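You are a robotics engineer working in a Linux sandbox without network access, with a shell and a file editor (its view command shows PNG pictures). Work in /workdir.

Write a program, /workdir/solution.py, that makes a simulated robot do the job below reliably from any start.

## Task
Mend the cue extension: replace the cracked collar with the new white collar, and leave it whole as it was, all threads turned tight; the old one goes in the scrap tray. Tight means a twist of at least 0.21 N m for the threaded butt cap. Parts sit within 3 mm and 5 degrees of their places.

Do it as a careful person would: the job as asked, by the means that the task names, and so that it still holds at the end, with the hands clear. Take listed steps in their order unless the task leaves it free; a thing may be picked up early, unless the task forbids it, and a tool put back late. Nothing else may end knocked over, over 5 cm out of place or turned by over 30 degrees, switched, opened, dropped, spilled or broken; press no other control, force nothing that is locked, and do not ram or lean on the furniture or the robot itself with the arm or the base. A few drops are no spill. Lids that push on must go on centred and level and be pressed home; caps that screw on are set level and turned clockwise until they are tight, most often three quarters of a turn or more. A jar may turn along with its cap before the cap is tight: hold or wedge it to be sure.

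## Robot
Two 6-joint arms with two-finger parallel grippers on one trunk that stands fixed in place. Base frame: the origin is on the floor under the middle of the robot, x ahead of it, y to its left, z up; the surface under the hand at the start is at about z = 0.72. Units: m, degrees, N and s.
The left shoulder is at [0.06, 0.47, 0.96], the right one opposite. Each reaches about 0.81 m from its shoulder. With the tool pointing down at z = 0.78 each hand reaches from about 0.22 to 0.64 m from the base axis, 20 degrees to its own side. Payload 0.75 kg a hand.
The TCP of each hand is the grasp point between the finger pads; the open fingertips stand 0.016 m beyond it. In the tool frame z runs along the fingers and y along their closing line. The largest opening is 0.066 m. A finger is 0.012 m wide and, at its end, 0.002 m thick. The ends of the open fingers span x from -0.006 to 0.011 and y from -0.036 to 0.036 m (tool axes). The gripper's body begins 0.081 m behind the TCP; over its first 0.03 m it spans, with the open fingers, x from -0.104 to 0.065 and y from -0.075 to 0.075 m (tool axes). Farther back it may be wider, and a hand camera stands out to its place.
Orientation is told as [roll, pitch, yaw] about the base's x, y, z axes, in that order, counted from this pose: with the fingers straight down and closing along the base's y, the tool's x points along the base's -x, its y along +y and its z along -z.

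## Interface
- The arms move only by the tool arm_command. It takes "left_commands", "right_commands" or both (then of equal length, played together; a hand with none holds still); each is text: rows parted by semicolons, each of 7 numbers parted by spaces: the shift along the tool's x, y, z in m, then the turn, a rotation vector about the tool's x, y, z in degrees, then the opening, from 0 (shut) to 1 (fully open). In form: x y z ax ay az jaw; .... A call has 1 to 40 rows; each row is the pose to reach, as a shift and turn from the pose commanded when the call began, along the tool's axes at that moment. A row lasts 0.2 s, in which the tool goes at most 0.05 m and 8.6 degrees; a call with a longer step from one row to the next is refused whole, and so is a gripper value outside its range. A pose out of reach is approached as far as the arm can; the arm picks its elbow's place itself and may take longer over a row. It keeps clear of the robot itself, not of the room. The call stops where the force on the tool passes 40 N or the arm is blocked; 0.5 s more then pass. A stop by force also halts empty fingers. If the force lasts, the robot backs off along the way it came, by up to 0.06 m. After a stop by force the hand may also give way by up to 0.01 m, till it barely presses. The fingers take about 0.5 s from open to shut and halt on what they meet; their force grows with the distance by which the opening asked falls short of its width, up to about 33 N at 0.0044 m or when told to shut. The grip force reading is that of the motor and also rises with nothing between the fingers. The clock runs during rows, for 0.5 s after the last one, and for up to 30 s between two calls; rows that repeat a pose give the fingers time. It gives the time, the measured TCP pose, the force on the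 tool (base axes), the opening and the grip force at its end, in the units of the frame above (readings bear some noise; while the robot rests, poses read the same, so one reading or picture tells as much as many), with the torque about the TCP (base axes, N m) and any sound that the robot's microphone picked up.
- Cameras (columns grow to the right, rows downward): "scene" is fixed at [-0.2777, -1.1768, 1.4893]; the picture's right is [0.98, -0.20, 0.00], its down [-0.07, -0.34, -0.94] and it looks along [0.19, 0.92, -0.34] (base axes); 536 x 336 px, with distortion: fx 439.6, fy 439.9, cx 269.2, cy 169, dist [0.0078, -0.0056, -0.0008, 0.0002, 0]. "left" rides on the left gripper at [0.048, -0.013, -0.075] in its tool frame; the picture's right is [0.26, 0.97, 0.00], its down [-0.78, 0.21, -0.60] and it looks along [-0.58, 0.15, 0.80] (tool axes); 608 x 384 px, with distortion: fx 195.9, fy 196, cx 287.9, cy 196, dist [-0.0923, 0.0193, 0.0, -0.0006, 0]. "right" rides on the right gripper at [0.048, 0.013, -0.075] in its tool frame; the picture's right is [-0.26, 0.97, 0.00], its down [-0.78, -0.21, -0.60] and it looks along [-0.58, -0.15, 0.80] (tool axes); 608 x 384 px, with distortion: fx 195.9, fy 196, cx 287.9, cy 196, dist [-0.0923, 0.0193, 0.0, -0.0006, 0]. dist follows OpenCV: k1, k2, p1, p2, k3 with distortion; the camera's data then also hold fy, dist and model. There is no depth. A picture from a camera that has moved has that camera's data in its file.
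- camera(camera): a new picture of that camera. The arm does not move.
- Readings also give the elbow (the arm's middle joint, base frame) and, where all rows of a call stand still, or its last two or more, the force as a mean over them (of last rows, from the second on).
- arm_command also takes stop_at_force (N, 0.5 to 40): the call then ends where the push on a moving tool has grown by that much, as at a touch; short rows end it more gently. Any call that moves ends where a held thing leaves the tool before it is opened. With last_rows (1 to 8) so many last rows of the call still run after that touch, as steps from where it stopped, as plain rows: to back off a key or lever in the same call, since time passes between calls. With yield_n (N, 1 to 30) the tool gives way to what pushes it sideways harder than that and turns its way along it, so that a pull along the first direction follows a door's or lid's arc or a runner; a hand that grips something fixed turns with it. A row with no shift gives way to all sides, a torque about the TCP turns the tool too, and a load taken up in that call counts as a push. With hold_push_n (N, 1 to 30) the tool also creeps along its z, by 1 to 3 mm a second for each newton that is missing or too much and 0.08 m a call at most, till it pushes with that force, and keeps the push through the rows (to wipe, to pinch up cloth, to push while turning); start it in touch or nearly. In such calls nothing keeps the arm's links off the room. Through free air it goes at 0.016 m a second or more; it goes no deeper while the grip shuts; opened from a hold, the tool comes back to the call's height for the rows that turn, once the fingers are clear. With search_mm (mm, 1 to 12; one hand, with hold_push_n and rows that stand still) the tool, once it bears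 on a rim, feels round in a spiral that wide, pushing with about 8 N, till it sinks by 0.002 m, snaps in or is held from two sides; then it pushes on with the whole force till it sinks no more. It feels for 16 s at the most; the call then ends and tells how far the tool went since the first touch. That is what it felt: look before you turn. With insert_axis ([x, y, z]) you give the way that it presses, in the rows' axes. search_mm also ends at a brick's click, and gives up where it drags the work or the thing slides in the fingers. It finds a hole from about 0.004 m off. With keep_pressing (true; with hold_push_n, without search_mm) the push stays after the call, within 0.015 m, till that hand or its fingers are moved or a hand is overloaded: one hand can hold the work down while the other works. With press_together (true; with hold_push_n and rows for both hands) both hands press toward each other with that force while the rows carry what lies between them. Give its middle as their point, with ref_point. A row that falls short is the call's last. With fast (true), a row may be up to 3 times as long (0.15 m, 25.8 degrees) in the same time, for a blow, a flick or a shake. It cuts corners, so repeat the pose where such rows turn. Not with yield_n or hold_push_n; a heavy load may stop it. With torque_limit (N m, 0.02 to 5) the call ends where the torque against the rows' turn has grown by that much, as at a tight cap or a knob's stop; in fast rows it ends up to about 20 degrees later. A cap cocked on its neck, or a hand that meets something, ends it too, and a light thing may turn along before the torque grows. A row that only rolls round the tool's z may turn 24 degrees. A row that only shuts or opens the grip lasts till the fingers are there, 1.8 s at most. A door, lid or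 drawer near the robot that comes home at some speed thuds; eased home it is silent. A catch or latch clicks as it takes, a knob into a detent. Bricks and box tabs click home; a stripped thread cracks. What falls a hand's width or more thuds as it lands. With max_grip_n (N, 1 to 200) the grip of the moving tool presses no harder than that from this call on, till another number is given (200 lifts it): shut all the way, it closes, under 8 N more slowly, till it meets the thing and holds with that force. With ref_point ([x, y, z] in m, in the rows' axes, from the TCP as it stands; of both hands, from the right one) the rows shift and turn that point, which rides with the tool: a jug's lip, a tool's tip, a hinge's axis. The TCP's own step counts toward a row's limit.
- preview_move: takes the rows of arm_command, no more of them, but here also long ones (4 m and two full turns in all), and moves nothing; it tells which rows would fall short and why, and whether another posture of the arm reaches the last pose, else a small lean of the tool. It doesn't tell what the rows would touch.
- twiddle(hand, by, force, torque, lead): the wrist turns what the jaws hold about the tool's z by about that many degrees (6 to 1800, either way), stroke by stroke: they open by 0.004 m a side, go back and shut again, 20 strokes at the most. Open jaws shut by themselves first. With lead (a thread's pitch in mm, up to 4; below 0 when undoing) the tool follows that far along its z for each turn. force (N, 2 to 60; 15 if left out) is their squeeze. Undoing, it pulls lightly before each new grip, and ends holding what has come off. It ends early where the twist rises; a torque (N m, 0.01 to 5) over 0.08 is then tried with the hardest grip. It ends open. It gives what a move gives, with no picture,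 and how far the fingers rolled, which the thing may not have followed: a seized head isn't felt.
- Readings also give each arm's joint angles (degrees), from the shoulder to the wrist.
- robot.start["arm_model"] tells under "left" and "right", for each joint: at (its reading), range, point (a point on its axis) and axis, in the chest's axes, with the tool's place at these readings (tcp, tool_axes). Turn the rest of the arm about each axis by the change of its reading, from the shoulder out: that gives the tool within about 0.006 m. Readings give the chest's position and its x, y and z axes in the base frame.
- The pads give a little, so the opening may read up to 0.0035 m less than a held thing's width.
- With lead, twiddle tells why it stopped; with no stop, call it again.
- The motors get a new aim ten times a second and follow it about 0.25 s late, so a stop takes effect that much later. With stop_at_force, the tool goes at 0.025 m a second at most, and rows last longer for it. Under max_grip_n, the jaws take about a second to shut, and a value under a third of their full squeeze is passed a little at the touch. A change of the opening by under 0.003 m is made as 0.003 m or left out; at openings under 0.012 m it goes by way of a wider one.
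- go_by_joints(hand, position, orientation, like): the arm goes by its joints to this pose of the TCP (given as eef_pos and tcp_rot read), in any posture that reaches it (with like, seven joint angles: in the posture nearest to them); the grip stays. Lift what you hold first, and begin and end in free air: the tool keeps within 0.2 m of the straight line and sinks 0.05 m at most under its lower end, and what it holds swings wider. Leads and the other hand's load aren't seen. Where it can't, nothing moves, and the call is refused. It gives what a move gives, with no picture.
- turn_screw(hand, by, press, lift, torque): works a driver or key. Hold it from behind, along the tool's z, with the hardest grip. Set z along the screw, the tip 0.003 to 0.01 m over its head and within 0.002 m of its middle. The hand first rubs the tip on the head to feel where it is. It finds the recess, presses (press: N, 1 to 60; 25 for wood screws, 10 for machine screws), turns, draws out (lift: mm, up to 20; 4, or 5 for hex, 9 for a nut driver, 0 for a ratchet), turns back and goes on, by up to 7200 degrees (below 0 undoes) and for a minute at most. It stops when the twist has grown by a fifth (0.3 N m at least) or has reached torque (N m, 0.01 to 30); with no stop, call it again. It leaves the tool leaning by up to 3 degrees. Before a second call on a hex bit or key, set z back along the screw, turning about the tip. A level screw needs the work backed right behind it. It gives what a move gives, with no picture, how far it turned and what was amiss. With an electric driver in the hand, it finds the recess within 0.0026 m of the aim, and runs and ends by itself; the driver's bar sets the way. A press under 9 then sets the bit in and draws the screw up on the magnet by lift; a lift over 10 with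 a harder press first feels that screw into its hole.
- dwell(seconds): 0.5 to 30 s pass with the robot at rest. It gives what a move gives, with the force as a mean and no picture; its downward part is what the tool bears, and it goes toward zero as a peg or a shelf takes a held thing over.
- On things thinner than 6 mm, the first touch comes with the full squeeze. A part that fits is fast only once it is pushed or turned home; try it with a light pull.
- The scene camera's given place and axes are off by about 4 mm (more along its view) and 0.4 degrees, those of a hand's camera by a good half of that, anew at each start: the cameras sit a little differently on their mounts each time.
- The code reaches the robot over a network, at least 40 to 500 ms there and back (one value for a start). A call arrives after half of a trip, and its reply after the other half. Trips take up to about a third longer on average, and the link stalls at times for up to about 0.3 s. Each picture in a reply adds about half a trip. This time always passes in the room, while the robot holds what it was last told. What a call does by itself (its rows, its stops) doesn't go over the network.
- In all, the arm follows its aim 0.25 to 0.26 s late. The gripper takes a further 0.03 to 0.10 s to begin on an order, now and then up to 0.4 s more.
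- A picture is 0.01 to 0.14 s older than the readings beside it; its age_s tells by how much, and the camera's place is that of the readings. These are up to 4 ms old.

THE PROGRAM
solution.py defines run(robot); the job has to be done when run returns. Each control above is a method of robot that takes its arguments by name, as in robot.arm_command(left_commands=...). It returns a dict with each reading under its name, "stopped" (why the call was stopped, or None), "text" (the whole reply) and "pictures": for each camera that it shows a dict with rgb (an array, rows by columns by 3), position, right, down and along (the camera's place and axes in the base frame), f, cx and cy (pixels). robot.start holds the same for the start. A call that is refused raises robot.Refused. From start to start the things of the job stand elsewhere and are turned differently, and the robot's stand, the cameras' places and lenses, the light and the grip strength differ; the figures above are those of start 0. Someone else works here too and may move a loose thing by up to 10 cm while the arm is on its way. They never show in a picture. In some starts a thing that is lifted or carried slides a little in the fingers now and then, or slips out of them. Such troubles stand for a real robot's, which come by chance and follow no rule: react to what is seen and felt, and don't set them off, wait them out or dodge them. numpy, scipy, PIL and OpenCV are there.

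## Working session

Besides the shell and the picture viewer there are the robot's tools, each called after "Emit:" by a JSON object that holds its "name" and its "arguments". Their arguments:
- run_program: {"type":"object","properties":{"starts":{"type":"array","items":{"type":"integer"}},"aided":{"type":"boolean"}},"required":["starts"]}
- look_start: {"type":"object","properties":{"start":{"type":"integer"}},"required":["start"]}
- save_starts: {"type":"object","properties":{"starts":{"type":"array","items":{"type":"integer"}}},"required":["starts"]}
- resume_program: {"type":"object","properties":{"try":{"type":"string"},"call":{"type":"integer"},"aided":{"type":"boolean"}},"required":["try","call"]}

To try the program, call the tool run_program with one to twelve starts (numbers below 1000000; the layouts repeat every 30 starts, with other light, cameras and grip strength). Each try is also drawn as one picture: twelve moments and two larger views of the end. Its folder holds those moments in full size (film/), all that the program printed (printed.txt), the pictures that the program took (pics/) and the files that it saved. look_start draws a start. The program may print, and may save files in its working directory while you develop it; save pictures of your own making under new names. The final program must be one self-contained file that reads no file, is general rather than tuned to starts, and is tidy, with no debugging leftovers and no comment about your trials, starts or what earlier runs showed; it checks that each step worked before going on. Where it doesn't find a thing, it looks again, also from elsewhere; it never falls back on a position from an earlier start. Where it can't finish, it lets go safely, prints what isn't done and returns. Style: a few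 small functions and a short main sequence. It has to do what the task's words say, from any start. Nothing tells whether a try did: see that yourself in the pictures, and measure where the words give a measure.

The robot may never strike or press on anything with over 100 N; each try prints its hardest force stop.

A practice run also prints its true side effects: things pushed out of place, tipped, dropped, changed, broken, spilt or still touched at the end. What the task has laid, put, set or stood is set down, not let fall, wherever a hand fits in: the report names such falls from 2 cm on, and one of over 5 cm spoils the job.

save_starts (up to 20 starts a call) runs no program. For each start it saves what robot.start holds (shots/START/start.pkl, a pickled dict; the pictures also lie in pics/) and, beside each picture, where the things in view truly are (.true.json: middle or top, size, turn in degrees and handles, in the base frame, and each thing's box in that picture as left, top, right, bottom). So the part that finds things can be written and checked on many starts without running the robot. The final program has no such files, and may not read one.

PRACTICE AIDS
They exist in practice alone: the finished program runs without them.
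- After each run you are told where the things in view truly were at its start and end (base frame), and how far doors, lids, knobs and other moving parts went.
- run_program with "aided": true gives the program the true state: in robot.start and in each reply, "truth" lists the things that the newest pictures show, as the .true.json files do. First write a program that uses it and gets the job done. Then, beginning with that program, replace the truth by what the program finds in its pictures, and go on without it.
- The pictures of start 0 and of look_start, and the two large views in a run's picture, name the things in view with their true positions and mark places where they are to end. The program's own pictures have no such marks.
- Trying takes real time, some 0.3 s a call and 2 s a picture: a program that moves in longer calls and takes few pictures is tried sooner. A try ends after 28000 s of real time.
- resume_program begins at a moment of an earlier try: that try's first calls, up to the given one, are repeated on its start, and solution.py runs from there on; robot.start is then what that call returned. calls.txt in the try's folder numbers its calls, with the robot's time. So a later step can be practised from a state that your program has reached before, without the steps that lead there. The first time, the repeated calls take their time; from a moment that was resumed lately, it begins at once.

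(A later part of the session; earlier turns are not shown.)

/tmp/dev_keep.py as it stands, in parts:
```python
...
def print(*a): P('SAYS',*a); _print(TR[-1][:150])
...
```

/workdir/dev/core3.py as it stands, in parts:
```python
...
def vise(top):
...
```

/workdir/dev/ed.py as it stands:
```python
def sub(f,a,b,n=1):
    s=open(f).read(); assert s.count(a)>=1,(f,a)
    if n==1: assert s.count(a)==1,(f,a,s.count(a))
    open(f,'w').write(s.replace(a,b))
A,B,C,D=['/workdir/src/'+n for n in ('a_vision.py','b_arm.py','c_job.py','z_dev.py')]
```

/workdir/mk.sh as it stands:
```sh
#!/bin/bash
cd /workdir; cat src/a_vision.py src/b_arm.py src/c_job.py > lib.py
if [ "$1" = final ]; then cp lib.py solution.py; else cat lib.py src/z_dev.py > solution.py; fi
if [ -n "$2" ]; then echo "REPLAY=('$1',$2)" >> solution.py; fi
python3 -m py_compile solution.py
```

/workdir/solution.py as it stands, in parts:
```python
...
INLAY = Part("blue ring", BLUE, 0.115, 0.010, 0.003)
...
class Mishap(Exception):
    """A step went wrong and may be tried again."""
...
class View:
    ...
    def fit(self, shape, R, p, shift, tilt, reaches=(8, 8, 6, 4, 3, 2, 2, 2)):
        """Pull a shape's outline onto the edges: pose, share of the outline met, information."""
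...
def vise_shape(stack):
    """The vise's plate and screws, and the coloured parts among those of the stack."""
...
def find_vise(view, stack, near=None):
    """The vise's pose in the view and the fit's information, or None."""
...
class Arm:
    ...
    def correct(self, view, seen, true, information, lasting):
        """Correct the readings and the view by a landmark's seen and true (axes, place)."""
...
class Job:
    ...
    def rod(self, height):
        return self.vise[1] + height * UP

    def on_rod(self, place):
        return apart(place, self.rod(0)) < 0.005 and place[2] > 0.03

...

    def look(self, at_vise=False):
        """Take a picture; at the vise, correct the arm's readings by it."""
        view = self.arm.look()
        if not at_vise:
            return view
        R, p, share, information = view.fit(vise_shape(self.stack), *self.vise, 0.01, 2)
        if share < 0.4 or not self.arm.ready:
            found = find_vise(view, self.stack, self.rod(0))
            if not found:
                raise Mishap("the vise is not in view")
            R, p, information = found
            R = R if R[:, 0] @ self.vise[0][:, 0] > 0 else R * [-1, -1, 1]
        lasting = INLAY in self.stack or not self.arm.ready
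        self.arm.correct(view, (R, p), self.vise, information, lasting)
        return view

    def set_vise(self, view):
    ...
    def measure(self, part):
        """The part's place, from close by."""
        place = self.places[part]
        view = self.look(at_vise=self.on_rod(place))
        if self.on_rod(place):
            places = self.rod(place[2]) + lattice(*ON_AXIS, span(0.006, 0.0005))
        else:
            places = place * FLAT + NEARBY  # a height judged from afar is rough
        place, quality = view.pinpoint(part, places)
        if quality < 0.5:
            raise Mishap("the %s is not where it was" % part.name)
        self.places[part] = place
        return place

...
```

```bash
cd /workdir && cat src/a_vision.py; ls; ls dev
```

```text
"""Mend the cue extension: strip the rod, scrap the cracked collar, rebuild with the white one.

Lengths are in metres and heights count from the table. The vise is the landmark: each picture
of it corrects the arm's readings, and the parts are found by their rims in the same pictures.
"""
from typing import NamedTuple

import cv2
import numpy as np
from scipy.ndimage import gaussian_filter1d, map_coordinates
from scipy.spatial.transform import Rotation

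UP = np.array([0.0, 0.0, 1.0])
FLAT = np.array([1.0, 1.0, 0.0])
LEVEL = np.eye(3)
FINGERS_DOWN = np.diag([-1.0, 1.0, -1.0])
TABLE = 0.72
ROD_TOP = 0.156
CLEAR = 0.175  # fingertips and held parts travel at this height
PLATE_HALF = np.array([0.04, 0.06])
TRAY_HALF = np.array([0.05, 0.055])
CELL = 0.004
GRID = np.stack(np.meshgrid(np.arange(0.1, 0.8, CELL), np.arange(-0.6, 0.6, CELL), 0.0,
                            indexing="ij"), -1)[:, :, 0]
BLUE, GREEN, RED, YELLOW, BLACK, PALE, CREAM, ORANGE, MIRROR, ANY = range(10)


class Part(NamedTuple):
    name: str
    colour: int
    seat: float  # height of its underside on the rod
    height: float
    bite: float  # the fingertips end this far above its underside
    leans: tuple = (10, 16)  # leans of the hand, in degrees, that suit it at the rod
    radius: float = 0.0158
    hole: float = 0.006


BUMPER = Part("bumper", BLACK, 0.147, 0.018, 0.003, radius=0.0136, hole=0.0)
CAP = Part("butt cap", GREEN, 0.125, 0.020, 0.004, (0,), radius=0.0155, hole=0.0053)
INLAY = Part("blue ring", BLUE, 0.115, 0.010, 0.003)
WEIGHT = Part("brass weight", YELLOW, 0.101, 0.014, 0.004)
SLEEVE = Part("red sleeve", RED, 0.073, 0.028, 0.014)
TRIM = Part("silver ring", MIRROR, 0.063, 0.010, 0.003)
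OLD_COLLAR = Part("cracked collar", CREAM, 0.045, 0.018, 0.008, (22, 28, 34))
NEW_COLLAR = Part("white collar", PALE, 0.045, 0.018, 0.011)
UPPER_PARTS = (BUMPER, CAP, INLAY, WEIGHT, SLEEVE, TRIM)


class Mishap(Exception):
    """A step went wrong and may be tried again."""


class GiveUp(Exception):
    """The job cannot be finished."""


def turn(vector):
    return Rotation.from_rotvec(vector).as_matrix()


def turn_of(R):
    return Rotation.from_matrix(R).as_rotvec()


def unit(v):
    return v / np.linalg.norm(v, axis=-1, keepdims=True)


def apart(a, b):
    """Distance as seen from above."""
    return np.linalg.norm((a - b)[..., :2], axis=-1)


def bearing(v):
    return np.degrees(np.arctan2(v[1], v[0]))


def spokes(degrees):
    a = np.radians(degrees)
    return np.stack([np.cos(a), np.sin(a), 0 * a], -1)


def lattice(*axes):
    return np.stack(np.meshgrid(*axes), -1).reshape(-1, 3)


def span(half, step):
    return np.linspace(-half, half, 2 * round(half / step) + 1)


def hand_axes(yaw, lean=0.0):
    """Tool axes with the fingers leaning from straight down toward the bearing yaw."""
    return turn(UP * np.radians(yaw)) @ turn([0, -np.radians(lean), 0]) @ FINGERS_DOWN


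# ---------------------------------------------------------------- pictures

class View:
    """A picture, balanced so that the table is grey at 1, with the camera's axes and place."""

    def __init__(self, picture, R, eye):
        self.picture, self.R, self.eye = picture, R, eye
        rgb = picture["rgb"].astype("f4")
        pixels = rgb[::4, ::4].reshape(-1, 3)
        light = pixels.mean(1)
        grey = pixels[(light > 90) & (np.ptp(pixels, axis=1) < 0.3 * light)]
        self.image = rgb / (np.median(grey, 0) if len(grey) > 300 else np.float32(160))
        h, s, v = cv2.split(cv2.cvtColor(self.image, cv2.COLOR_RGB2HSV))
        pale = (s < 0.14) & (v > 0.55)
        cream = (h > 25) & (h < 60) & (s > 0.13) & (s < 0.5) & (v > 0.4)
        self.colours = np.stack([
            (h > 190) & (h < 250) & (s > 0.22) & (v > 0.15),
            (h > 100) & (h < 170) & (s > 0.35) & (v > 0.12),
            ((h < 16) | (h > 320)) & (s > 0.3) & (v > 0.2),
            (h > 28) & (h < 60) & (s > 0.4) & (v > 0.25),
            v < 0.33,
            pale,
            np.maximum(cream, 0.5 * pale),  # glare bleaches it
            (h > 10) & (h < 30) & (s > 0.33) & (v > 0.4),
            s < 0.3], -1).astype("f4")
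        soft = np.sqrt(cv2.GaussianBlur(self.image, (0, 0), 0.8))
        dv, du = np.gradient(soft, axis=(0, 1))
        self.slopes = np.stack([du * du, du * dv, dv * dv], -1).sum(2)

    def project(self, X):
        Y = (X - self.eye) @ self.R
        depth = np.maximum(Y[..., 2], 1e-6)
        x, y = np.clip(Y[..., 0] / depth, -3, 3), np.clip(Y[..., 1] / depth, -3, 3)
        k1, k2, p1, p2, k3 = self.picture["dist"]
        r2 = x * x + y * y
        gain = 1 + r2 * (k1 + r2 * (k2 + r2 * k3))
        u = x * gain + 2 * p1 * x * y + p2 * (r2 + 2 * x * x)
        v = y * gain + p1 * (r2 + 2 * y * y) + 2 * p2 * x * y
        return np.stack([self.picture["f"] * u + self.picture["cx"],
                         self.picture["fy"] * v + self.picture["cy"]], -1)

    def sample(self, layer, pixels):
        """A layer's values at these pixels; 0 outside the picture."""
        index = np.clip(np.rint(pixels), -1, layer.shape[1::-1]).astype(int) + 1
        border = [(1, 1), (1, 1)] + [(0, 0)] * (layer.ndim - 2)
        return np.pad(layer, border)[index[..., 1], index[..., 0]]

    def plane(self, height):
        """The points of a level plane, about one for each pixel."""
        x, y = np.meshgrid(np.arange(-1.7, 1.8, 0.005), np.arange(-1.1, 1.1, 0.005))
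        rays = np.stack([x.ravel(), y.ravel(), np.ones(x.size)], 1) @ self.R.T
        rays = rays[unit(rays)[:, 2] < -0.45]
        return self.eye + rays * ((height - self.eye[2]) / rays[:, 2:])

    def edges(self, pixels, normals, colour, reach):
        """Offset and weight of the edge along each normal where that colour ends."""
        steps = np.arange(-reach - 2, reach + 2.01, 0.5)
        profile = 0
        for aside in (-0.7, 0.7, 0):
            start = pixels + aside * normals[:, ::-1] * [-1, 1]
            line = (start[:, None] + steps[:, None] * normals[:, None]).astype("f4")
            profile = profile + cv2.remap(self.image, line, None, cv2.INTER_CUBIC) / 3
        layer = np.broadcast_to(colour[:, None], line.shape[:2])
        share = map_coordinates(self.colours, [line[..., 1], line[..., 0], layer], order=1)
        ends = np.where(colour[:, None] == ANY, 1, np.clip(share[:, 1:-7] - share[:, 7:-1], 0, 1))
        slope = 2 * np.linalg.norm(gaussian_filter1d(profile, 1.0, axis=1, order=1), axis=2)
        middle = slope[:, 4:-4]
        score = middle * ends * (middle >= slope[:, 3:-5]) * (middle >= slope[:, 5:-3])
        best = score.argmax(1) + 4
        a, b, c = (slope[np.arange(len(best)), best + k] for k in (-1, 0, 1))
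        offset = steps[best] + 0.25 * (a - c) / np.minimum(a - 2 * b + c, -1e-6)
        return offset, np.clip(score.max(1) / 0.08, 0, 1) ** 2

    def likeness(self, part, places, R=LEVEL):
        """From 0 to 1, how well the part's colour and rims are seen at each of these places."""
        toward = unit(((self.eye - places) @ R) * FLAT)[:, None]

        def arc(which, radius, z, degrees):
            s = spokes(degrees)
            out = s[:, :1] * toward[which] + s[:, 1:2] * np.cross(UP, toward[which])
            return self.project(places[which, None] + (radius * out + z * UP) @ R.T)

        top = part.height - (0.0004 if part.hole else 0.005)
        faces = [arc(slice(None), 0.0105, top, np.arange(30, 360, 60)),
                 arc(slice(None), part.radius, part.height / 2, np.array([-40, 0, 40]))]
        tint = self.sample(self.colours[..., part.colour], np.hstack(faces)).mean(1)
        kept = tint > 0.2
        near = top if part.colour == MIRROR else 0.0004  # a mirror's side looks like the table
        rims = [arc(kept, part.radius - 0.0003, top, np.linspace(80, 280, 11)),
                arc(kept, part.radius - 0.0003, near, np.linspace(-80, 80, 7))]
        if part.hole:
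            rims.append(arc(kept, part.hole, top, np.linspace(-45, 360, 10)))
        a, b = np.moveaxis(unit(np.hstack([r[:, 2:] - r[:, :-2] for r in rims]) + 1e-9), -1, 0)
        slopes = self.sample(self.slopes, np.hstack([r[:, 1:-1] for r in rims]))
        across, along = (np.sqrt(np.abs((slopes * np.stack(w, -1)).sum(-1)))
                         for w in ([b * b, -2 * a * b, a * a], [a * a, 2 * a * b, b * b]))
        score = np.zeros(len(places))
        rim = np.maximum(across - 1.5 * along, 0)
        score[kept] = (0.8 * np.minimum(rim / 0.025, 1) + 0.2 * np.tanh(rim / 0.08)).mean(1)
        return score * np.minimum(tint / 0.4, 1)

    def pinpoint(self, part, places):
        """The part's exact place near these, and from 0 to 1 how well it is seen there."""
        best = places[self.likeness(part, places).argmax()]
        _, place, share, _ = self.fit(part_shape(part), LEVEL, best, 0.002, 0.01, (4, 3, 2, 2, 2))
        score = self.likeness(part, place + lattice(*[span(0.001, 0.0005)] * 3)).max()
        return place, (score + share) / 2

    def stands_free(self, place):
        """Whether the ground round the place is light, unlike that of the leaflet's drawings."""
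        around = self.project(place + 0.028 * spokes(np.arange(0, 360, 15)))
        return self.sample(self.colours, around)[:, [BLUE, BLACK]].max(1).mean() < 0.45

    def boxes(self, colour, half, height):
        """Poses of the upright rectangles of that colour and size, the likeliest first."""
        seen = self.sample(np.dstack([self.colours[..., colour], 1 - self.colours[..., BLACK]]),
                           self.project(GRID + height * UP))
        evidence = (2 * seen[..., 0] - 1) * seen[..., 1]
        patch = GRID[:51, :51] - GRID[25, 25]
        turns = [turn(UP * np.radians(yaw)) for yaw in range(-90, 90, 6)]
        scores = []
        for R in turns:
            margin = (np.abs(patch @ R)[..., :2] - half).max(-1)
            inside, around = margin < 0, (margin > 0.004) & (margin < 0.02)
            scores.append(cv2.filter2D(evidence, -1, inside / inside.sum() - around / around.sum()))
        scores, found = np.array(scores), []
        while scores.max() > 0.75 and len(found) < 4:
            k, i, j = np.unravel_index(scores.argmax(), scores.shape)
            found.append((turns[k], GRID[i, j]))
            scores[:, apart(GRID, GRID[i, j]) < 0.04] = 0
        return found

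    def tray(self):
        """The scrap tray's pose, if it is plainly seen from near by, or None."""
        floor = lattice(span(0.044, 0.004), span(0.048, 0.004), 0.014)
        for R, p in self.boxes(ORANGE, TRAY_HALF, 0.014):
            orange = self.sample(self.colours[..., ORANGE], self.project(p + floor @ R.T))
            if orange.mean() > 0.45 and apart(p, self.eye) < 0.35:
                return R, p
        return None

    def room(self):
        """For each cell of the grid, the radius of the bare table that is seen round it."""
        smooth = np.sqrt(self.slopes[..., 0] + self.slopes[..., 2]) < 0.02
        bare = (self.colours[..., PALE] > 0) & smooth & (self.image.mean(2) < 1.3)
        bare = cv2.erode(cv2.medianBlur(bare.astype("u1"), 3), np.ones((3, 3), "u1"))
        return CELL * cv2.distanceTransform(self.sample(bare, self.project(GRID)), cv2.DIST_L2, 5)

    def fit(self, shape, R, p, shift, tilt, reaches=(8, 8, 6, 4, 3, 2, 2, 2)):
        """Pull a shape's outline onto the edges: pose, share of the outline met, information."""
        prior = np.diag(1 / np.repeat([shift, np.radians(tilt)], 3) ** 2)
        moved = np.zeros(6)
        for reach in reaches:
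            X, tangent, outward, colour = shape((self.eye - p) @ R)
            X = X @ R.T + p
            pixels = self.project(X)
            shown = ((pixels > 3) & (pixels < np.array(self.image.shape[1::-1]) - 4)).all(1)
            if shown.sum() < 15:
                return R, p, 0.0, None
            D = np.stack([(self.project(X + 1e-5 * e) - pixels) / 1e-5 for e in LEVEL], -1)
            normal = unit(np.einsum("nij,nj->ni", D, tangent @ R.T) + 1e-9)[:, ::-1] * [-1, 1]
            normal *= np.sign(np.einsum("ni,nij,nj->n", normal, D, outward @ R.T))[:, None]
            G = np.einsum("ni,nij->nj", normal, D)
            J = np.hstack([G, np.cross(X - p, G)])[shown]
            offset, weight = self.edges(pixels[shown], normal[shown], colour[shown], reach)
            met = (weight > 0.1) & (np.abs(offset) < 1)
            weight = weight / (1 + (4 * offset / reach) ** 2) / (0.2 * reach) ** 2
            information = J.T @ (weight[:, None] * J)
            step = np.linalg.solve(information + prior, J.T @ (weight * offset) - prior @ moved)
            moved += step
            p, R = p + step[:3], turn(step[3:]) @ R
        return R, p, met.sum() / max(len(met), 0.7 * len(X)), information


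# ---------------------------------------------------------------- shapes
# A shape maps the eye's place to outline points, their tangents, outward ways and colours.

def gather(strokes):
    """Join strokes of (points, tangent, outward, visible, colour), keeping what is visible."""
    columns = zip(*[(X, X * 0 + T, X * 0 + N, np.broadcast_to(seen, len(X)), np.full(len(X), c))
                    for X, T, N, seen, c in strokes])
    X, T, N, seen, colour = (np.concatenate(column) for column in columns)
    return X[seen], T[seen], N[seen], colour[seen]


def hole_rim(centre, radius, colour, count):
    out = spokes(np.arange(count) * 360 / count)
    return centre + radius * out, np.cross(UP, out), -out, True, colour


def hidden(X, eye):
    """Which points lie behind the vise's jaws or behind the stack."""
    ray = eye - X
    a, b = ([-0.024, -0.04, 0] - X) / ray, ([0.024, 0.04, 0.042] - X) / ray
    by_jaws = np.maximum(a, b).min(1) > np.maximum(np.minimum(a, b).max(1), 0.008)
    nearest = -(X * ray)[:, :2].sum(1) / (ray[:, :2] ** 2).sum(1)
    nearest = np.clip(nearest, 0, (ROD_TOP - X[:, 2]) / ray[:, 2])
    return by_jaws | (apart(X, -nearest[:, None] * ray) < 0.018)


def vise_shape(stack):
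    """The vise's plate and screws, and the coloured parts among those of the stack."""
    def shape(eye):
        half, strokes = PLATE_HALF - 0.0001, []
        for a, b in ((0, 1), (1, 0)):
            for sign in (-1, 1):
                out, along = sign * LEVEL[b], LEVEL[a]
                facing = eye @ out > half[b]
                X = out * half[b] + np.outer(np.linspace(-0.84, 0.84, 14) * half[a], along)
                X[:, 2] = 0.0005 if facing else 0.00825
                strokes.append((X, along, out + (-UP if facing else UP), True, BLUE))
                screw = np.array([0.0299 * sign, 0.0499 * (2 * a - 1), 0.0116])
                strokes.append(hole_rim(screw, 0.00345, BLUE, 8))
        strokes = [(X, T, N, ~hidden(X, eye), c) for X, T, N, _, c in strokes]
        out, distance = spokes(np.arange(0, 360, 15)), np.hypot(*eye[:2])
        for part in set(stack) & {BUMPER, CAP, INLAY, WEIGHT, SLEEVE}:
            r, ring, colour = part.radius, part.radius * out + part.seat * UP, part.colour
            front = out @ eye > r + 0.003
            if part is BUMPER:
                strokes.append((ring + 0.012 * UP, np.cross(UP, out), out, ~front, colour))
                continue
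            strokes.append((ring, np.cross(UP, out), -UP, front, colour))
            spread = np.degrees(np.arccos(min(r / distance, 1)))
            heights = np.outer(part.seat + np.linspace(0.25, 0.75, 4) * part.height, UP)
            for side in spokes(bearing(eye) + np.array([-spread, spread])):
                strokes.append((r * side + heights, UP, side, distance > 1.3 * r, colour))
        return gather(strokes)
    return shape


def part_shape(part):
    """A part's silhouette and the rim of its hole; the origin is under its middle."""
    r, h, bevel = part.radius, part.height, 0.0003 if part is CAP else 0.0008
    profile = [(r - bevel, 0), (r, bevel), (r, h - bevel), (r - bevel, h)]
    if part is BUMPER:
        profile[2:] = [(r, 0.011), (0.0125, 0.014), (0.0095, 0.0165), (0.005, h)]
    elif part.colour == MIRROR:
        profile = [(r - bevel / 2, h - bevel / 2)]
    X = np.vstack([radius * spokes(np.arange(0, 360, 6)) + z * UP for radius, z in profile])

    def shape(eye):
        Y = (X - eye) @ np.linalg.svd([h / 2 * UP - eye])[2].T
        flat = 1000 * Y[:, 1:] / Y[:, :1]
        hull = cv2.convexHull(flat.astype("f4"), returnPoints=False)[:, 0]
        hull = np.r_[hull, hull[0]]
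        length = np.r_[0, np.cumsum(np.linalg.norm(np.diff(flat[hull], axis=0), axis=1))]
        marks = np.arange(40) / 40 * length[-1]
        k = np.searchsorted(length, marks, "right") - 1
        tangent = X[hull[k + 1]] - X[hull[k]]
        points = X[hull[k]] + tangent * ((marks - length[k]) / np.diff(length)[k])[:, None]
        strokes = [(points, tangent, points - X.mean(0), True, ANY)]
        return gather(strokes + [hole_rim(h * UP, part.hole, ANY, 16)] * (part.hole > 0))
    return shape


def finger_shape(width):
    """The ends of the open fingers, in the tool's axes."""
    outer, outer_way = np.array([[8.63, 2.66, 16], [4.08, 8.47, -20]]) / 1000
    inner, inner_way = np.array([[-0.9, -0.15, 16], [-7.33, 2.05, -20]]) / 1000
    up, across = np.linspace(0.1, 1, 8)[:, None], np.linspace(0.2, 0.8, 4)[:, None]
    end = (outer - inner) * LEVEL[0]
    lines = [(outer + up * outer_way, outer_way, [1, 0, 0]),
             (inner + up * inner_way, inner_way, [-1, -1, 0]),
             (inner + across * end, end, [0, -1, 1])]
    return lambda eye: gather([((X + [0, width / 2, 0]) * m, T * m, N * m, True, BLACK)
                               for m in np.array([[1, 1, 1], [1, -1, 1]]) for X, T, N in lines])


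def find_vise(view, stack, near=None):
    """The vise's pose in the view and the fit's information, or None."""
    best, best_score = None, 0.36
    for box in view.boxes(BLUE, PLATE_HALF, 0.008):
        for rough in ((4, (14, 14, 12, 10, 8, 6)), (0.3, (10, 10, 8, 8))):
            R, p, _, _ = view.fit(vise_shape(stack), *box, 0.02, *rough)
            R, p, share, information = view.fit(vise_shape(stack), R, p, 0.02, 4)
            score = share - 10 * (1 - R[2, 2])
            if score > best_score and abs(p[2]) < 0.06 and (near is None or apart(p, near) < 0.1):
                best, best_score = (R, p, information), score
    return best


__pycache__
dev
lib.py
mk.sh
pics
runs
shots
solution.py
src
start0
an.py
base.py
bench.py
body.py
core1.py
core2.py
core3.py
crop.py
ed.py
ends.py
ends2.py
errs.py
exp1.py
exp2.py
exp3.py
exp4.py
exp5.py
ffit.py
geo.py
kin.py
mont.py
ov.py
path.py
plan.py
q.py
raw.py
rfit.py
seq.py
sheet.py
show.py
t1.py
t2.py
t3.py
t4.py
t5.py
vfit.py
wrap.py
```

```bash
cd /workdir && python3 - <<'EOF'
import sys; sys.path.insert(0,'dev')
from ed import *
sub(C,'''    def look(self, at_vise=False):
        """Take a picture; at the vise, correct the arm's readings by it."""
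        view = self.arm.look()
        if not at_vise:
            return view
        R, p, share, information = view.fit(vise_shape(self.stack), *self.vise, 0.01, 2)
        if share < 0.4 or not self.arm.ready:
            found = find_vise(view, self.stack, self.rod(0))
            if not found:
                raise Mishap("the vise is not in view")
            R, p, information = found
            R = R if R[:, 0] @ self.vise[0][:, 0] > 0 else R * [-1, -1, 1]
        lasting = INLAY in self.stack or not self.arm.ready
        self.arm.correct(view, (R, p), self.vise, information, lasting)
        return view
''','''    def align(self, view):
        """Correct the view and the arm's readings by the vise; false if it is not seen."""
        R, p, share, information = view.fit(vise_shape(self.stack), *self.vise, 0.01, 2)
        if share < 0.4 or not self.arm.ready:
            found = find_vise(view, self.stack, self.rod(0))
            if not found:
                return False
            R, p, information = found
            R = R if R[:, 0] @ self.vise[0][:, 0] > 0 else R * [-1, -1, 1]
        lasting = INLAY in self.stack or not self.arm.ready
        self.arm.correct(view, (R, p), self.vise, information, lasting)
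        return True

    def look(self, at_vise=False):
        view = self.arm.look()
        if at_vise and not self.align(view):
            raise Mishap("the vise is not in view")
        return view
''')
sub(C,'''        place = self.places[part]
        view = self.look(at_vise=self.on_rod(place))
        if self.on_rod(place):
            places = self.rod(place[2])''','''        place, view = self.places[part], self.look()
        if self.on_rod(place):
            self.align(view)  # where a finger hides the vise, the last correction stands
            places = self.rod(place[2])''')
EOF
./mk.sh final; md5sum solution.py; diff /tmp/final_023.py solution.py; python3 -c "print([s%30 for s in (5009,5039,5041,5063,5084,5108,5145,5180,5197,5247,5262,5283)])"
```

```text
5298f28048371327f4e55ba6a788f372  solution.py
735,739c735,736
<     def look(self, at_vise=False):
<         """Take a picture; at the vise, correct the arm's readings by it."""
<         view = self.arm.look()
<         if not at_vise:
<             return view
---
>     def align(self, view):
>         """Correct the view and the arm's readings by the vise; false if it is not seen."""
744c741
<                 raise Mishap("the vise is not in view")
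---
>                 return False
748a746,751
>         return True
> 
>     def look(self, at_vise=False):
>         view = self.arm.look()
>         if at_vise and not self.align(view):
>             raise Mishap("the vise is not in view")
850,851c853
<         place = self.places[part]
<         view = self.look(at_vise=self.on_rod(place))
---
>         place, view = self.places[part], self.look()
852a855
>             self.align(view)  # where a finger hides the vise, the last correction stands
[29, 29, 1, 23, 14, 8, 15, 20, 7, 27, 12, 3]
```

Emit:
{"name": "run_program", "arguments": {"starts": [5009,5039,5041,5063,5084,5108,5145,5180,5197,5247,5262,5283], "aided": false}}

```text
start 5009: the program ran to its end; ended at 968 s after 596 calls; force stops 0; side effects: none; picture: runs/025_start5009/film.png
truly, at the start (base frame, m): white collar middle [0.52, -0.217, 0.729], turned 74.0 degrees; silver trim ring middle [0.477, -0.18, 0.788], turned -135.0 degrees; red wooden sleeve middle [0.477, -0.18, 0.807], turned -135.0 degrees; brass balance weight middle [0.477, -0.18, 0.828], turned -135.0 degrees; blue inlay ring middle [0.477, -0.18, 0.84], turned -135.0 degrees; threaded butt cap middle [0.477, -0.18, 0.855], turned -135.0 degrees; push-on bumper middle [0.477, -0.18, 0.876], turned -135.0 degrees; cracked collar middle [0.477, -0.18, 0.774], turned -135.0 degrees; scrap tray top [0.416, -0.098, 0.724], turned -144.0 degrees; orange scrap tray middle [0.416, -0.098, 0.732], turned -144.0 degrees
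truly, at the end (base frame, m): white collar middle [0.477, -0.18, 0.774], turned -36.0 degrees; silver trim ring middle [0.477, -0.18, 0.788], turned -141.0 degrees; red wooden sleeve middle [0.477, -0.18, 0.807], turned -143.0 degrees; brass balance weight middle [0.478, -0.18, 0.828], turned 180.0 degrees; blue inlay ring middle [0.478, -0.18, 0.84], turned -137.0 degrees; threaded butt cap middle [0.477, -0.18, 0.855], turned -158.0 degrees; push-on bumper middle [0.477, -0.18, 0.876], turned -136.0 degrees; cracked collar middle [0.421, -0.093, 0.733], turned -124.0 degrees; scrap tray top [0.416, -0.098, 0.724], turned -144.0 degrees; orange scrap tray middle [0.416, -0.098, 0.732], turned -144.0 degrees
Trying again: the brass weight is not where it was
The cue extension is mended.

start 5039: the program ran to its end; ended at 777 s after 565 calls; force stops 1, the hardest at 49 N; side effects: none; picture: runs/025_start5039/film.png
truly, at the start (base frame, m): white collar middle [0.52, -0.217, 0.729], turned 74.0 degrees; red wooden sleeve middle [0.477, -0.18, 0.807], turned -135.0 degrees; brass balance weight middle [0.477, -0.18, 0.828], turned -135.0 degrees; blue inlay ring middle [0.477, -0.18, 0.84], turned -135.0 degrees; threaded butt cap middle [0.477, -0.18, 0.855], turned -135.0 degrees; push-on bumper middle [0.477, -0.18, 0.876], turned -135.0 degrees; cracked collar middle [0.477, -0.18, 0.774], turned -135.0 degrees; scrap tray top [0.416, -0.098, 0.724], turned -144.0 degrees; orange scrap tray middle [0.416, -0.098, 0.732], turned -144.0 degrees
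truly, at the end (base frame, m): white collar middle [0.478, -0.181, 0.774], turned -36.0 degrees; silver trim ring middle [0.477, -0.18, 0.788], turned -135.0 degrees; red wooden sleeve middle [0.477, -0.18, 0.807], turned -144.0 degrees; brass balance weight middle [0.477, -0.181, 0.828], turned -140.0 degrees; blue inlay ring middle [0.477, -0.18, 0.84], turned -171.0 degrees; threaded butt cap middle [0.477, -0.18, 0.855], turned -164.0 degrees; push-on bumper middle [0.477, -0.18, 0.876], turned -134.0 degrees; cracked collar middle [0.421, -0.091, 0.733], turned -127.0 degrees; scrap tray top [0.416, -0.098, 0.724], turned -144.0 degrees; orange scrap tray middle [0.416, -0.098, 0.732], turned -144.0 degrees
Trying again: the part is no longer in the fingers
Trying again: the red sleeve is not where it was
The cue extension is mended.

start 5041: the program ran to its end; ended at 417 s after 321 calls; force stops 0; side effects: none; picture: runs/025_start5041/film.png
truly, at the start (base frame, m): white collar middle [0.312, -0.135, 0.729], turned 48.0 degrees; silver trim ring middle [0.415, -0.04, 0.788], turned -90.0 degrees; red wooden sleeve middle [0.415, -0.04, 0.807], turned -90.0 degrees; brass balance weight middle [0.415, -0.04, 0.828], turned -90.0 degrees; threaded butt cap middle [0.415, -0.04, 0.855], turned -90.0 degrees; push-on bumper middle [0.415, -0.04, 0.876], turned -90.0 degrees; cracked collar middle [0.415, -0.04, 0.774], turned -90.0 degrees; scrap tray top [0.334, 0.114, 0.724], turned -108.0 degrees; orange scrap tray middle [0.334, 0.114, 0.732], turned -108.0 degrees; red tape gun middle [0.364, 0.365, 0.749], turned 0.0 degrees
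truly, at the end (base frame, m): white collar middle [0.312, -0.135, 0.729], turned 48.0 degrees; silver trim ring middle [0.415, -0.04, 0.788], turned -92.0 degrees; red wooden sleeve middle [0.283, -0.191, 0.734], turned -90.0 degrees; brass balance weight middle [0.366, -0.219, 0.727], turned -101.0 degrees; blue inlay ring middle [0.439, -0.211, 0.725], turned -106.0 degrees; threaded butt cap middle [0.383, -0.157, 0.73], turned -101.0 degrees; push-on bumper middle [0.29, -0.037, 0.729], turned -79.0 degrees; cracked collar middle [0.415, -0.04, 0.774], turned -91.0 degrees; red tape gun middle [0.364, 0.365, 0.749], turned 0.0 degrees; brown carton back bottom flap middle [0.316, 0.59, 0.731], turned to 0.0 degrees (shut 90.0, open 0.0); brown carton back wall middle [0.405, 0.59, 0.731], turned to 178.0 degrees (shut 90.0, open 0.0)
truly, parts that move: brown carton right bottom flap turns from 90 (shut) to 0 (open) degrees: -0 at the start, -0 to -0 on the way, -0 at the end; brown carton back bottom flap turns from 90 (shut) to 0 (open) degrees: 0 at the start, 0 to 0 on the way, 0 at the end; brown carton right wall turns from 90 (shut) to 0 (open) degrees: 2 at the start, 2 to 2 on the way, 2 at the end; brown carton back wall turns from 90 (shut) to 0 (open) degrees: 178 at the start, 178 to 178 on the way, 178 at the end; brown carton back top flap turns from 90 (shut) to 0 (open) degrees: 0 at the start, 0 to 0 on the way, 0 at the end; brown carton left top flap turns from 90 (shut) to 0 (open) degrees: 0 at the start, 0 to 0 on the way, 0 at the end; brown carton right top flap turns from 90 (shut) to 0 (open) degrees: -0 at the start, -0 to -0 on the way, -0 at the end
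Stopped: there is no room for the silver ring. Not done: take off the silver ring; scrap the cracked collar; put on the white collar; put on the silver ring; put on the red sleeve; put on the brass weight; put on the blue ring; put on the butt cap; put on the bumper; see that the cracked collar is still in the tray.
While clearing the hands: there is no room for the silver ring

start 5063: the program ran to its end; ended at 915 s after 579 calls; force stops 0; side effects: none; picture: runs/025_start5063/film.png
truly, at the start (base frame, m): white collar middle [0.49, 0.212, 0.729], turned 5.0 degrees; silver trim ring middle [0.515, 0.11, 0.788], turned -90.0 degrees; red wooden sleeve middle [0.515, 0.11, 0.807], turned -90.0 degrees; brass balance weight middle [0.515, 0.11, 0.828], turned -90.0 degrees; blue inlay ring middle [0.515, 0.11, 0.84], turned -90.0 degrees; threaded butt cap middle [0.515, 0.11, 0.855], turned -90.0 degrees; push-on bumper middle [0.515, 0.11, 0.876], turned -90.0 degrees; cracked collar middle [0.515, 0.11, 0.774], turned -90.0 degrees; scrap tray top [0.555, -0.05, 0.724], turned -90.0 degrees; red tape gun middle [0.464, 0.515, 0.749], turned 0.0 degrees; orange scrap tray middle [0.555, -0.05, 0.732], turned -90.0 degrees
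truly, at the end (base frame, m): white collar middle [0.515, 0.11, 0.774], turned 10.0 degrees; silver trim ring middle [0.515, 0.109, 0.788], turned -80.0 degrees; red wooden sleeve middle [0.515, 0.11, 0.807], turned -89.0 degrees; brass balance weight middle [0.515, 0.109, 0.828], turned -75.0 degrees; blue inlay ring middle [0.516, 0.11, 0.84], turned -105.0 degrees; threaded butt cap middle [0.515, 0.11, 0.855], turned -127.0 degrees; push-on bumper middle [0.515, 0.11, 0.876], turned -90.0 degrees; cracked collar middle [0.562, -0.046, 0.733], turned -143.0 degrees; scrap tray top [0.556, -0.05, 0.724], turned -90.0 degrees; red tape gun middle [0.464, 0.515, 0.749], turned 0.0 degrees
truly, parts that move: brown carton right top flap turns from 90 (shut) to 0 (open) degrees: -0 at the start, -0 to -0 on the way, -0 at the end
Trying again: the red sleeve is not where it was
The cue extension is mended.

start 5084: the program ran to its end; ended at 1042 s after 630 calls; force stops 0; side effects: none; picture: runs/025_start5084/film.png
truly, at the start (base frame, m): white collar middle [0.395, 0.138, 0.729], turned 110.0 degrees; scrap tray top [0.505, -0.1, 0.724], turned -90.0 degrees; orange scrap tray middle [0.505, -0.1, 0.732], turned -90.0 degrees
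truly, at the end (base frame, m): white collar middle [0.466, 0.06, 0.774], turned 135.0 degrees; silver trim ring middle [0.465, 0.06, 0.788], turned -84.0 degrees; red wooden sleeve middle [0.465, 0.06, 0.807], turned -85.0 degrees; brass balance weight middle [0.465, 0.06, 0.828], turned -81.0 degrees; blue inlay ring middle [0.465, 0.06, 0.84], turned -87.0 degrees; threaded butt cap middle [0.465, 0.06, 0.855], turned 120.0 degrees; push-on bumper middle [0.465, 0.06, 0.876], turned -89.0 degrees; cracked collar middle [0.51, -0.096, 0.733], turned -115.0 degrees; scrap tray top [0.505, -0.1, 0.724], turned -90.0 degrees; red tape gun middle [0.414, 0.465, 0.749], turned 0.0 degrees
truly, parts that move: brown carton right top flap turns from 90 (shut) to 0 (open) degrees: -0 at the start, -0 to -0 on the way, -0 at the end; brown carton back wall turns from 90 (shut) to 0 (open) degrees: 178 at the start, 178 to 178 on the way, 178 at the end
Trying again: the part is no longer in the fingers
Trying again: the part is no longer in the fingers
The cue extension is mended.

start 5108: the program ran to its end; ended at 934 s after 607 calls; force stops 0; side effects: none; picture: runs/025_start5108/film.png
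truly, at the start (base frame, m): white collar middle [0.237, 0.15, 0.729], turned 142.0 degrees; silver trim ring middle [0.415, 0.06, 0.788], turned -90.0 degrees; red wooden sleeve middle [0.415, 0.06, 0.807], turned -90.0 degrees; brass balance weight middle [0.415, 0.06, 0.828], turned -90.0 degrees; blue inlay ring middle [0.415, 0.06, 0.84], turned -90.0 degrees; threaded butt cap middle [0.415, 0.06, 0.855], turned -90.0 degrees; push-on bumper middle [0.415, 0.06, 0.876], turned -90.0 degrees; cracked collar middle [0.415, 0.06, 0.774], turned -90.0 degrees; scrap tray top [0.455, -0.1, 0.724], turned -90.0 degrees; orange scrap tray middle [0.455, -0.1, 0.732], turned -90.0 degrees; cue extension leaflet middle [0.667, 0.024, 0.853], turned -97.0 degrees
truly, at the end (base frame, m): red wooden sleeve middle [0.415, 0.06, 0.807], turned -86.0 degrees; blue inlay ring middle [0.415, 0.06, 0.84], turned -88.0 degrees; threaded butt cap middle [0.415, 0.06, 0.855], turned -128.0 degrees; push-on bumper middle [0.415, 0.06, 0.876], turned -92.0 degrees; cracked collar middle [0.46, -0.097, 0.733], turned -112.0 degrees; scrap tray top [0.455, -0.1, 0.724], turned -90.0 degrees; red tape gun middle [0.364, 0.465, 0.749], turned 0.0 degrees
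truly, parts that move: brown carton right top flap turns from 90 (shut) to 0 (open) degrees: -0 at the start, -0 to -0 on the way, -0 at the end; brown carton back wall turns from 90 (shut) to 0 (open) degrees: 178 at the start, 178 to 178 on the way, 178 at the end; brown carton back top flap turns from 90 (shut) to 0 (open) degrees: 0 at the start, 0 to 0 on the way, 0 at the end; brown carton back bottom flap turns from 90 (shut) to 0 (open) degrees: 0 at the start, 0 to 0 on the way, 0 at the end; brown carton right wall turns from 90 (shut) to 0 (open) degrees: 2 at the start, 2 to 2 on the way, 2 at the end; brown carton right bottom flap turns from 90 (shut) to 0 (open) degrees: -0 at the start, -0 to -0 on the way, -0 at the end
Trying again: the part is no longer in the fingers
The cue extension is mended.

start 5145: the program ran to its end; ended at 1051 s after 595 calls; force stops 0; side effects: none; picture: runs/025_start5145/film.png
truly, at the start (base frame, m): white collar middle [0.323, 0.131, 0.729], turned -164.0 degrees; silver trim ring middle [0.415, -0.04, 0.788], turned -90.0 degrees; red wooden sleeve middle [0.415, -0.04, 0.807], turned -90.0 degrees; brass balance weight middle [0.415, -0.04, 0.828], turned -90.0 degrees; blue inlay ring middle [0.415, -0.04, 0.84], turned -90.0 degrees; threaded butt cap middle [0.415, -0.04, 0.855], turned -90.0 degrees; cracked collar middle [0.415, -0.04, 0.774], turned -90.0 degrees; scrap tray top [0.455, -0.2, 0.724], turned -90.0 degrees; orange scrap tray middle [0.455, -0.2, 0.732], turned -90.0 degrees; red tape gun middle [0.364, 0.365, 0.749], turned 0.0 degrees
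truly, at the end (base frame, m): white collar middle [0.415, -0.04, 0.774], turned 172.0 degrees; silver trim ring middle [0.415, -0.04, 0.788], turned -92.0 degrees; red wooden sleeve middle [0.415, -0.04, 0.807], turned -167.0 degrees; brass balance weight middle [0.415, -0.04, 0.828], turned -91.0 degrees; blue inlay ring middle [0.415, -0.04, 0.84], turned -106.0 degrees; threaded butt cap middle [0.415, -0.04, 0.855], turned -139.0 degrees; push-on bumper middle [0.415, -0.04, 0.876], turned -92.0 degrees; cracked collar middle [0.463, -0.199, 0.733], turned -108.0 degrees; scrap tray top [0.455, -0.2, 0.724], turned -90.0 degrees; red tape gun middle [0.364, 0.365, 0.749], turned 0.0 degrees; orange scrap tray middle [0.455, -0.2, 0.732], turned -90.0 degrees
truly, parts that move: brown carton right bottom flap turns from 90 (shut) to 0 (open) degrees: -0 at the start, -0 to -0 on the way, -0 at the end; brown carton back bottom flap turns from 90 (shut) to 0 (open) degrees: 0 at the start, 0 to 0 on the way, 0 at the end; brown carton right wall turns from 90 (shut) to 0 (open) degrees: 2 at the start, 2 to 2 on the way, 2 at the end; brown carton back wall turns from 90 (shut) to 0 (open) degrees: 178 at the start, 178 to 178 on the way, 178 at the end
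The cue extension is mended.

start 5180: the program ran to its end; ended at 1004 s after 576 calls; force stops 0; side effects: none; picture: runs/025_start5180/film.png
truly, at the start (base frame, m): white collar middle [0.33, 0.18, 0.729], turned 67.0 degrees; silver trim ring middle [0.415, -0.04, 0.788], turned -90.0 degrees; red wooden sleeve middle [0.415, -0.04, 0.807], turned -90.0 degrees; brass balance weight middle [0.415, -0.04, 0.828], turned -90.0 degrees; blue inlay ring middle [0.415, -0.04, 0.84], turned -90.0 degrees; threaded butt cap middle [0.415, -0.04, 0.855], turned -90.0 degrees; push-on bumper middle [0.415, -0.04, 0.876], turned -90.0 degrees; cracked collar middle [0.415, -0.04, 0.774], turned -90.0 degrees; scrap tray top [0.455, -0.2, 0.724], turned -90.0 degrees; orange scrap tray middle [0.455, -0.2, 0.732], turned -90.0 degrees; red tape gun middle [0.364, 0.365, 0.749], turned 0.0 degrees; cue extension leaflet middle [0.692, 0.068, 0.853], turned -109.0 degrees
truly, at the end (base frame, m): white collar middle [0.415, -0.04, 0.774], turned 49.0 degrees; silver trim ring middle [0.415, -0.04, 0.788], turned -92.0 degrees; red wooden sleeve middle [0.415, -0.04, 0.807], turned -92.0 degrees; brass balance weight middle [0.415, -0.04, 0.828], turned -92.0 degrees; blue inlay ring middle [0.415, -0.04, 0.84], turned -91.0 degrees; threaded butt cap middle [0.415, -0.04, 0.855], turned -134.0 degrees; push-on bumper middle [0.415, -0.04, 0.876], turned -84.0 degrees; cracked collar middle [0.461, -0.196, 0.733], turned -106.0 degrees; scrap tray top [0.455, -0.2, 0.724], turned -90.0 degrees; red tape gun middle [0.364, 0.365, 0.749], turned 0.0 degrees; orange scrap tray middle [0.455, -0.2, 0.732], turned -90.0 degrees; brown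 carton back bottom flap middle [0.316, 0.59, 0.731], turned to 0.0 degrees (shut 90.0, open 0.0)
truly, parts that move: brown carton right bottom flap turns from 90 (shut) to 0 (open) degrees: -0 at the start, -0 to -0 on the way, -0 at the end; brown carton back bottom flap turns from 90 (shut) to 0 (open) degrees: 0 at the start, 0 to 0 on the way, 0 at the end; brown carton right wall turns from 90 (shut) to 0 (open) degrees: 2 at the start, 2 to 2 on the way, 2 at the end; brown carton back wall turns from 90 (shut) to 0 (open) degrees: 178 at the start, 178 to 178 on the way, 178 at the end; brown carton back top flap turns from 90 (shut) to 0 (open) degrees: 0 at the start, 0 to 0 on the way, 0 at the end
Trying again: the vise is not in view
The cue extension is mended.

start 5197: the program ran to its end; ended at 706 s after 502 calls; force stops 0; side effects: none; picture: runs/025_start5197/film.png
truly, at the start (base frame, m): white collar middle [0.467, 0.294, 0.729], turned 134.0 degrees; red wooden sleeve middle [0.465, 0.16, 0.807], turned -90.0 degrees; brass balance weight middle [0.465, 0.16, 0.828], turned -90.0 degrees; blue inlay ring middle [0.465, 0.16, 0.84], turned -90.0 degrees; threaded butt cap middle [0.465, 0.16, 0.855], turned -90.0 degrees; push-on bumper middle [0.465, 0.16, 0.876], turned -90.0 degrees; cracked collar middle [0.465, 0.16, 0.774], turned -90.0 degrees; scrap tray top [0.505, 0.0, 0.724], turned -90.0 degrees; orange scrap tray middle [0.505, 0.0, 0.732], turned -90.0 degrees
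truly, at the end (base frame, m): cracked collar middle [0.507, -0.002, 0.733], turned -84.0 degrees; scrap tray top [0.505, 0.0, 0.724], turned -90.0 degrees; red tape gun middle [0.414, 0.565, 0.749], turned 0.0 degrees
truly, parts that move: brown carton right top flap turns from 90 (shut) to 0 (open) degrees: -0 at the start, -0 to -0 on the way, -0 at the end; brown carton right wall turns from 90 (shut) to 0 (open) degrees: 2 at the start, 2 to 2 on the way, 2 at the end; brown carton back wall turns from 90 (shut) to 0 (open) degrees: 178 at the start, 178 to 178 on the way, 178 at the end; brown carton back top flap turns from 90 (shut) to 0 (open) degrees: 0 at the start, 0 to 0 on the way, 0 at the end
The cue extension is mended.

start 5247: the program ran to its end; ended at 802 s after 509 calls; force stops 0; side effects: none; picture: runs/025_start5247/film.png
truly, at the start (base frame, m): white collar middle [0.403, 0.209, 0.729], turned 30.0 degrees; red wooden sleeve middle [0.465, 0.16, 0.807], turned -90.0 degrees; brass balance weight middle [0.465, 0.16, 0.828], turned -90.0 degrees; blue inlay ring middle [0.465, 0.16, 0.84], turned -90.0 degrees; threaded butt cap middle [0.465, 0.16, 0.855], turned -90.0 degrees; push-on bumper middle [0.465, 0.16, 0.876], turned -90.0 degrees; cracked collar middle [0.465, 0.16, 0.774], turned -90.0 degrees; scrap tray top [0.505, 0.0, 0.724], turned -90.0 degrees; orange scrap tray middle [0.505, 0.0, 0.732], turned -90.0 degrees
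truly, at the end (base frame, m): red wooden sleeve middle [0.465, 0.16, 0.807], turned -88.0 degrees; cracked collar middle [0.509, -0.006, 0.733], turned -66.0 degrees; scrap tray top [0.505, 0.0, 0.724], turned -90.0 degrees; red tape gun middle [0.414, 0.565, 0.749], turned 0.0 degrees
truly, parts that move: brown carton right wall turns from 90 (shut) to 0 (open) degrees: 2 at the start, 2 to 2 on the way, 2 at the end; brown carton right top flap turns from 90 (shut) to 0 (open) degrees: -0 at the start, -0 to -0 on the way, -0 at the end; brown carton back wall turns from 90 (shut) to 0 (open) degrees: 178 at the start, 178 to 178 on the way, 178 at the end
The cue extension is mended.

start 5262: the program ran to its end; ended at 791 s after 515 calls; force stops 0; side effects: none; picture: runs/025_start5262/film.png
truly, at the start (base frame, m): white collar middle [0.327, 0.14, 0.729], turned -173.0 degrees; silver trim ring middle [0.465, 0.11, 0.788], turned -90.0 degrees; red wooden sleeve middle [0.465, 0.11, 0.807], turned -90.0 degrees; cracked collar middle [0.465, 0.11, 0.774], turned -90.0 degrees; scrap tray top [0.505, -0.05, 0.724], turned -90.0 degrees; orange scrap tray middle [0.505, -0.05, 0.732], turned -90.0 degrees; red tape gun middle [0.414, 0.515, 0.749], turned 0.0 degrees; cue extension leaflet middle [0.728, 0.135, 0.853], turned -72.0 degrees
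truly, at the end (base frame, m): blue inlay ring middle [0.465, 0.11, 0.84], turned -90.0 degrees; threaded butt cap middle [0.465, 0.11, 0.855], turned -116.0 degrees; push-on bumper middle [0.465, 0.11, 0.876], turned -89.0 degrees; cracked collar middle [0.509, -0.053, 0.733], turned -83.0 degrees; scrap tray top [0.505, -0.05, 0.724], turned -90.0 degrees; red tape gun middle [0.414, 0.515, 0.749], turned 0.0 degrees
truly, parts that move: brown carton right wall turns from 90 (shut) to 0 (open) degrees: 2 at the start, 2 to 2 on the way, 2 at the end; brown carton right top flap turns from 90 (shut) to 0 (open) degrees: -0 at the start, -0 to -0 on the way, -0 at the end; brown carton back wall turns from 90 (shut) to 0 (open) degrees: 178 at the start, 178 to 178 on the way, 178 at the end; brown carton back bottom flap turns from 90 (shut) to 0 (open) degrees: 0 at the start, 0 to 0 on the way, 0 at the end
Trying again: the brass weight is not where it was
The cue extension is mended.

start 5283: the program ran to its end; ended at 872 s after 514 calls; force stops 0; side effects: none; picture: runs/025_start5283/film.png
truly, at the start (base frame, m): white collar middle [0.4, 0.309, 0.729], turned 147.0 degrees; silver trim ring middle [0.465, 0.16, 0.788], turned -90.0 degrees; red wooden sleeve middle [0.465, 0.16, 0.807], turned -90.0 degrees; brass balance weight middle [0.465, 0.16, 0.828], turned -90.0 degrees; blue inlay ring middle [0.465, 0.16, 0.84], turned -90.0 degrees; threaded butt cap middle [0.465, 0.16, 0.855], turned -90.0 degrees; push-on bumper middle [0.465, 0.16, 0.876], turned -90.0 degrees; cracked collar middle [0.465, 0.16, 0.774], turned -90.0 degrees; scrap tray top [0.505, 0.0, 0.724], turned -90.0 degrees; orange scrap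 tray middle [0.505, 0.0, 0.732], turned -90.0 degrees
truly, at the end (base frame, m): red wooden sleeve middle [0.465, 0.159, 0.807], turned -90.0 degrees; cracked collar middle [0.512, -0.003, 0.733], turned -84.0 degrees; scrap tray top [0.505, 0.0, 0.724], turned -90.0 degrees; red tape gun middle [0.414, 0.565, 0.749], turned 0.0 degrees
truly, parts that move: brown carton right top flap turns from 90 (shut) to 0 (open) degrees: -0 at the start, -0 to -0 on the way, -0 at the end; brown carton right wall turns from 90 (shut) to 0 (open) degrees: 2 at the start, 2 to 2 on the way, 2 at the end; brown carton back top flap turns from 90 (shut) to 0 (open) degrees: 0 at the start, 0 to 0 on the way, 0 at the end; brown carton back wall turns from 90 (shut) to 0 (open) degrees: 178 at the start, 178 to 178 on the way, 178 at the end
The cue extension is mended.
```

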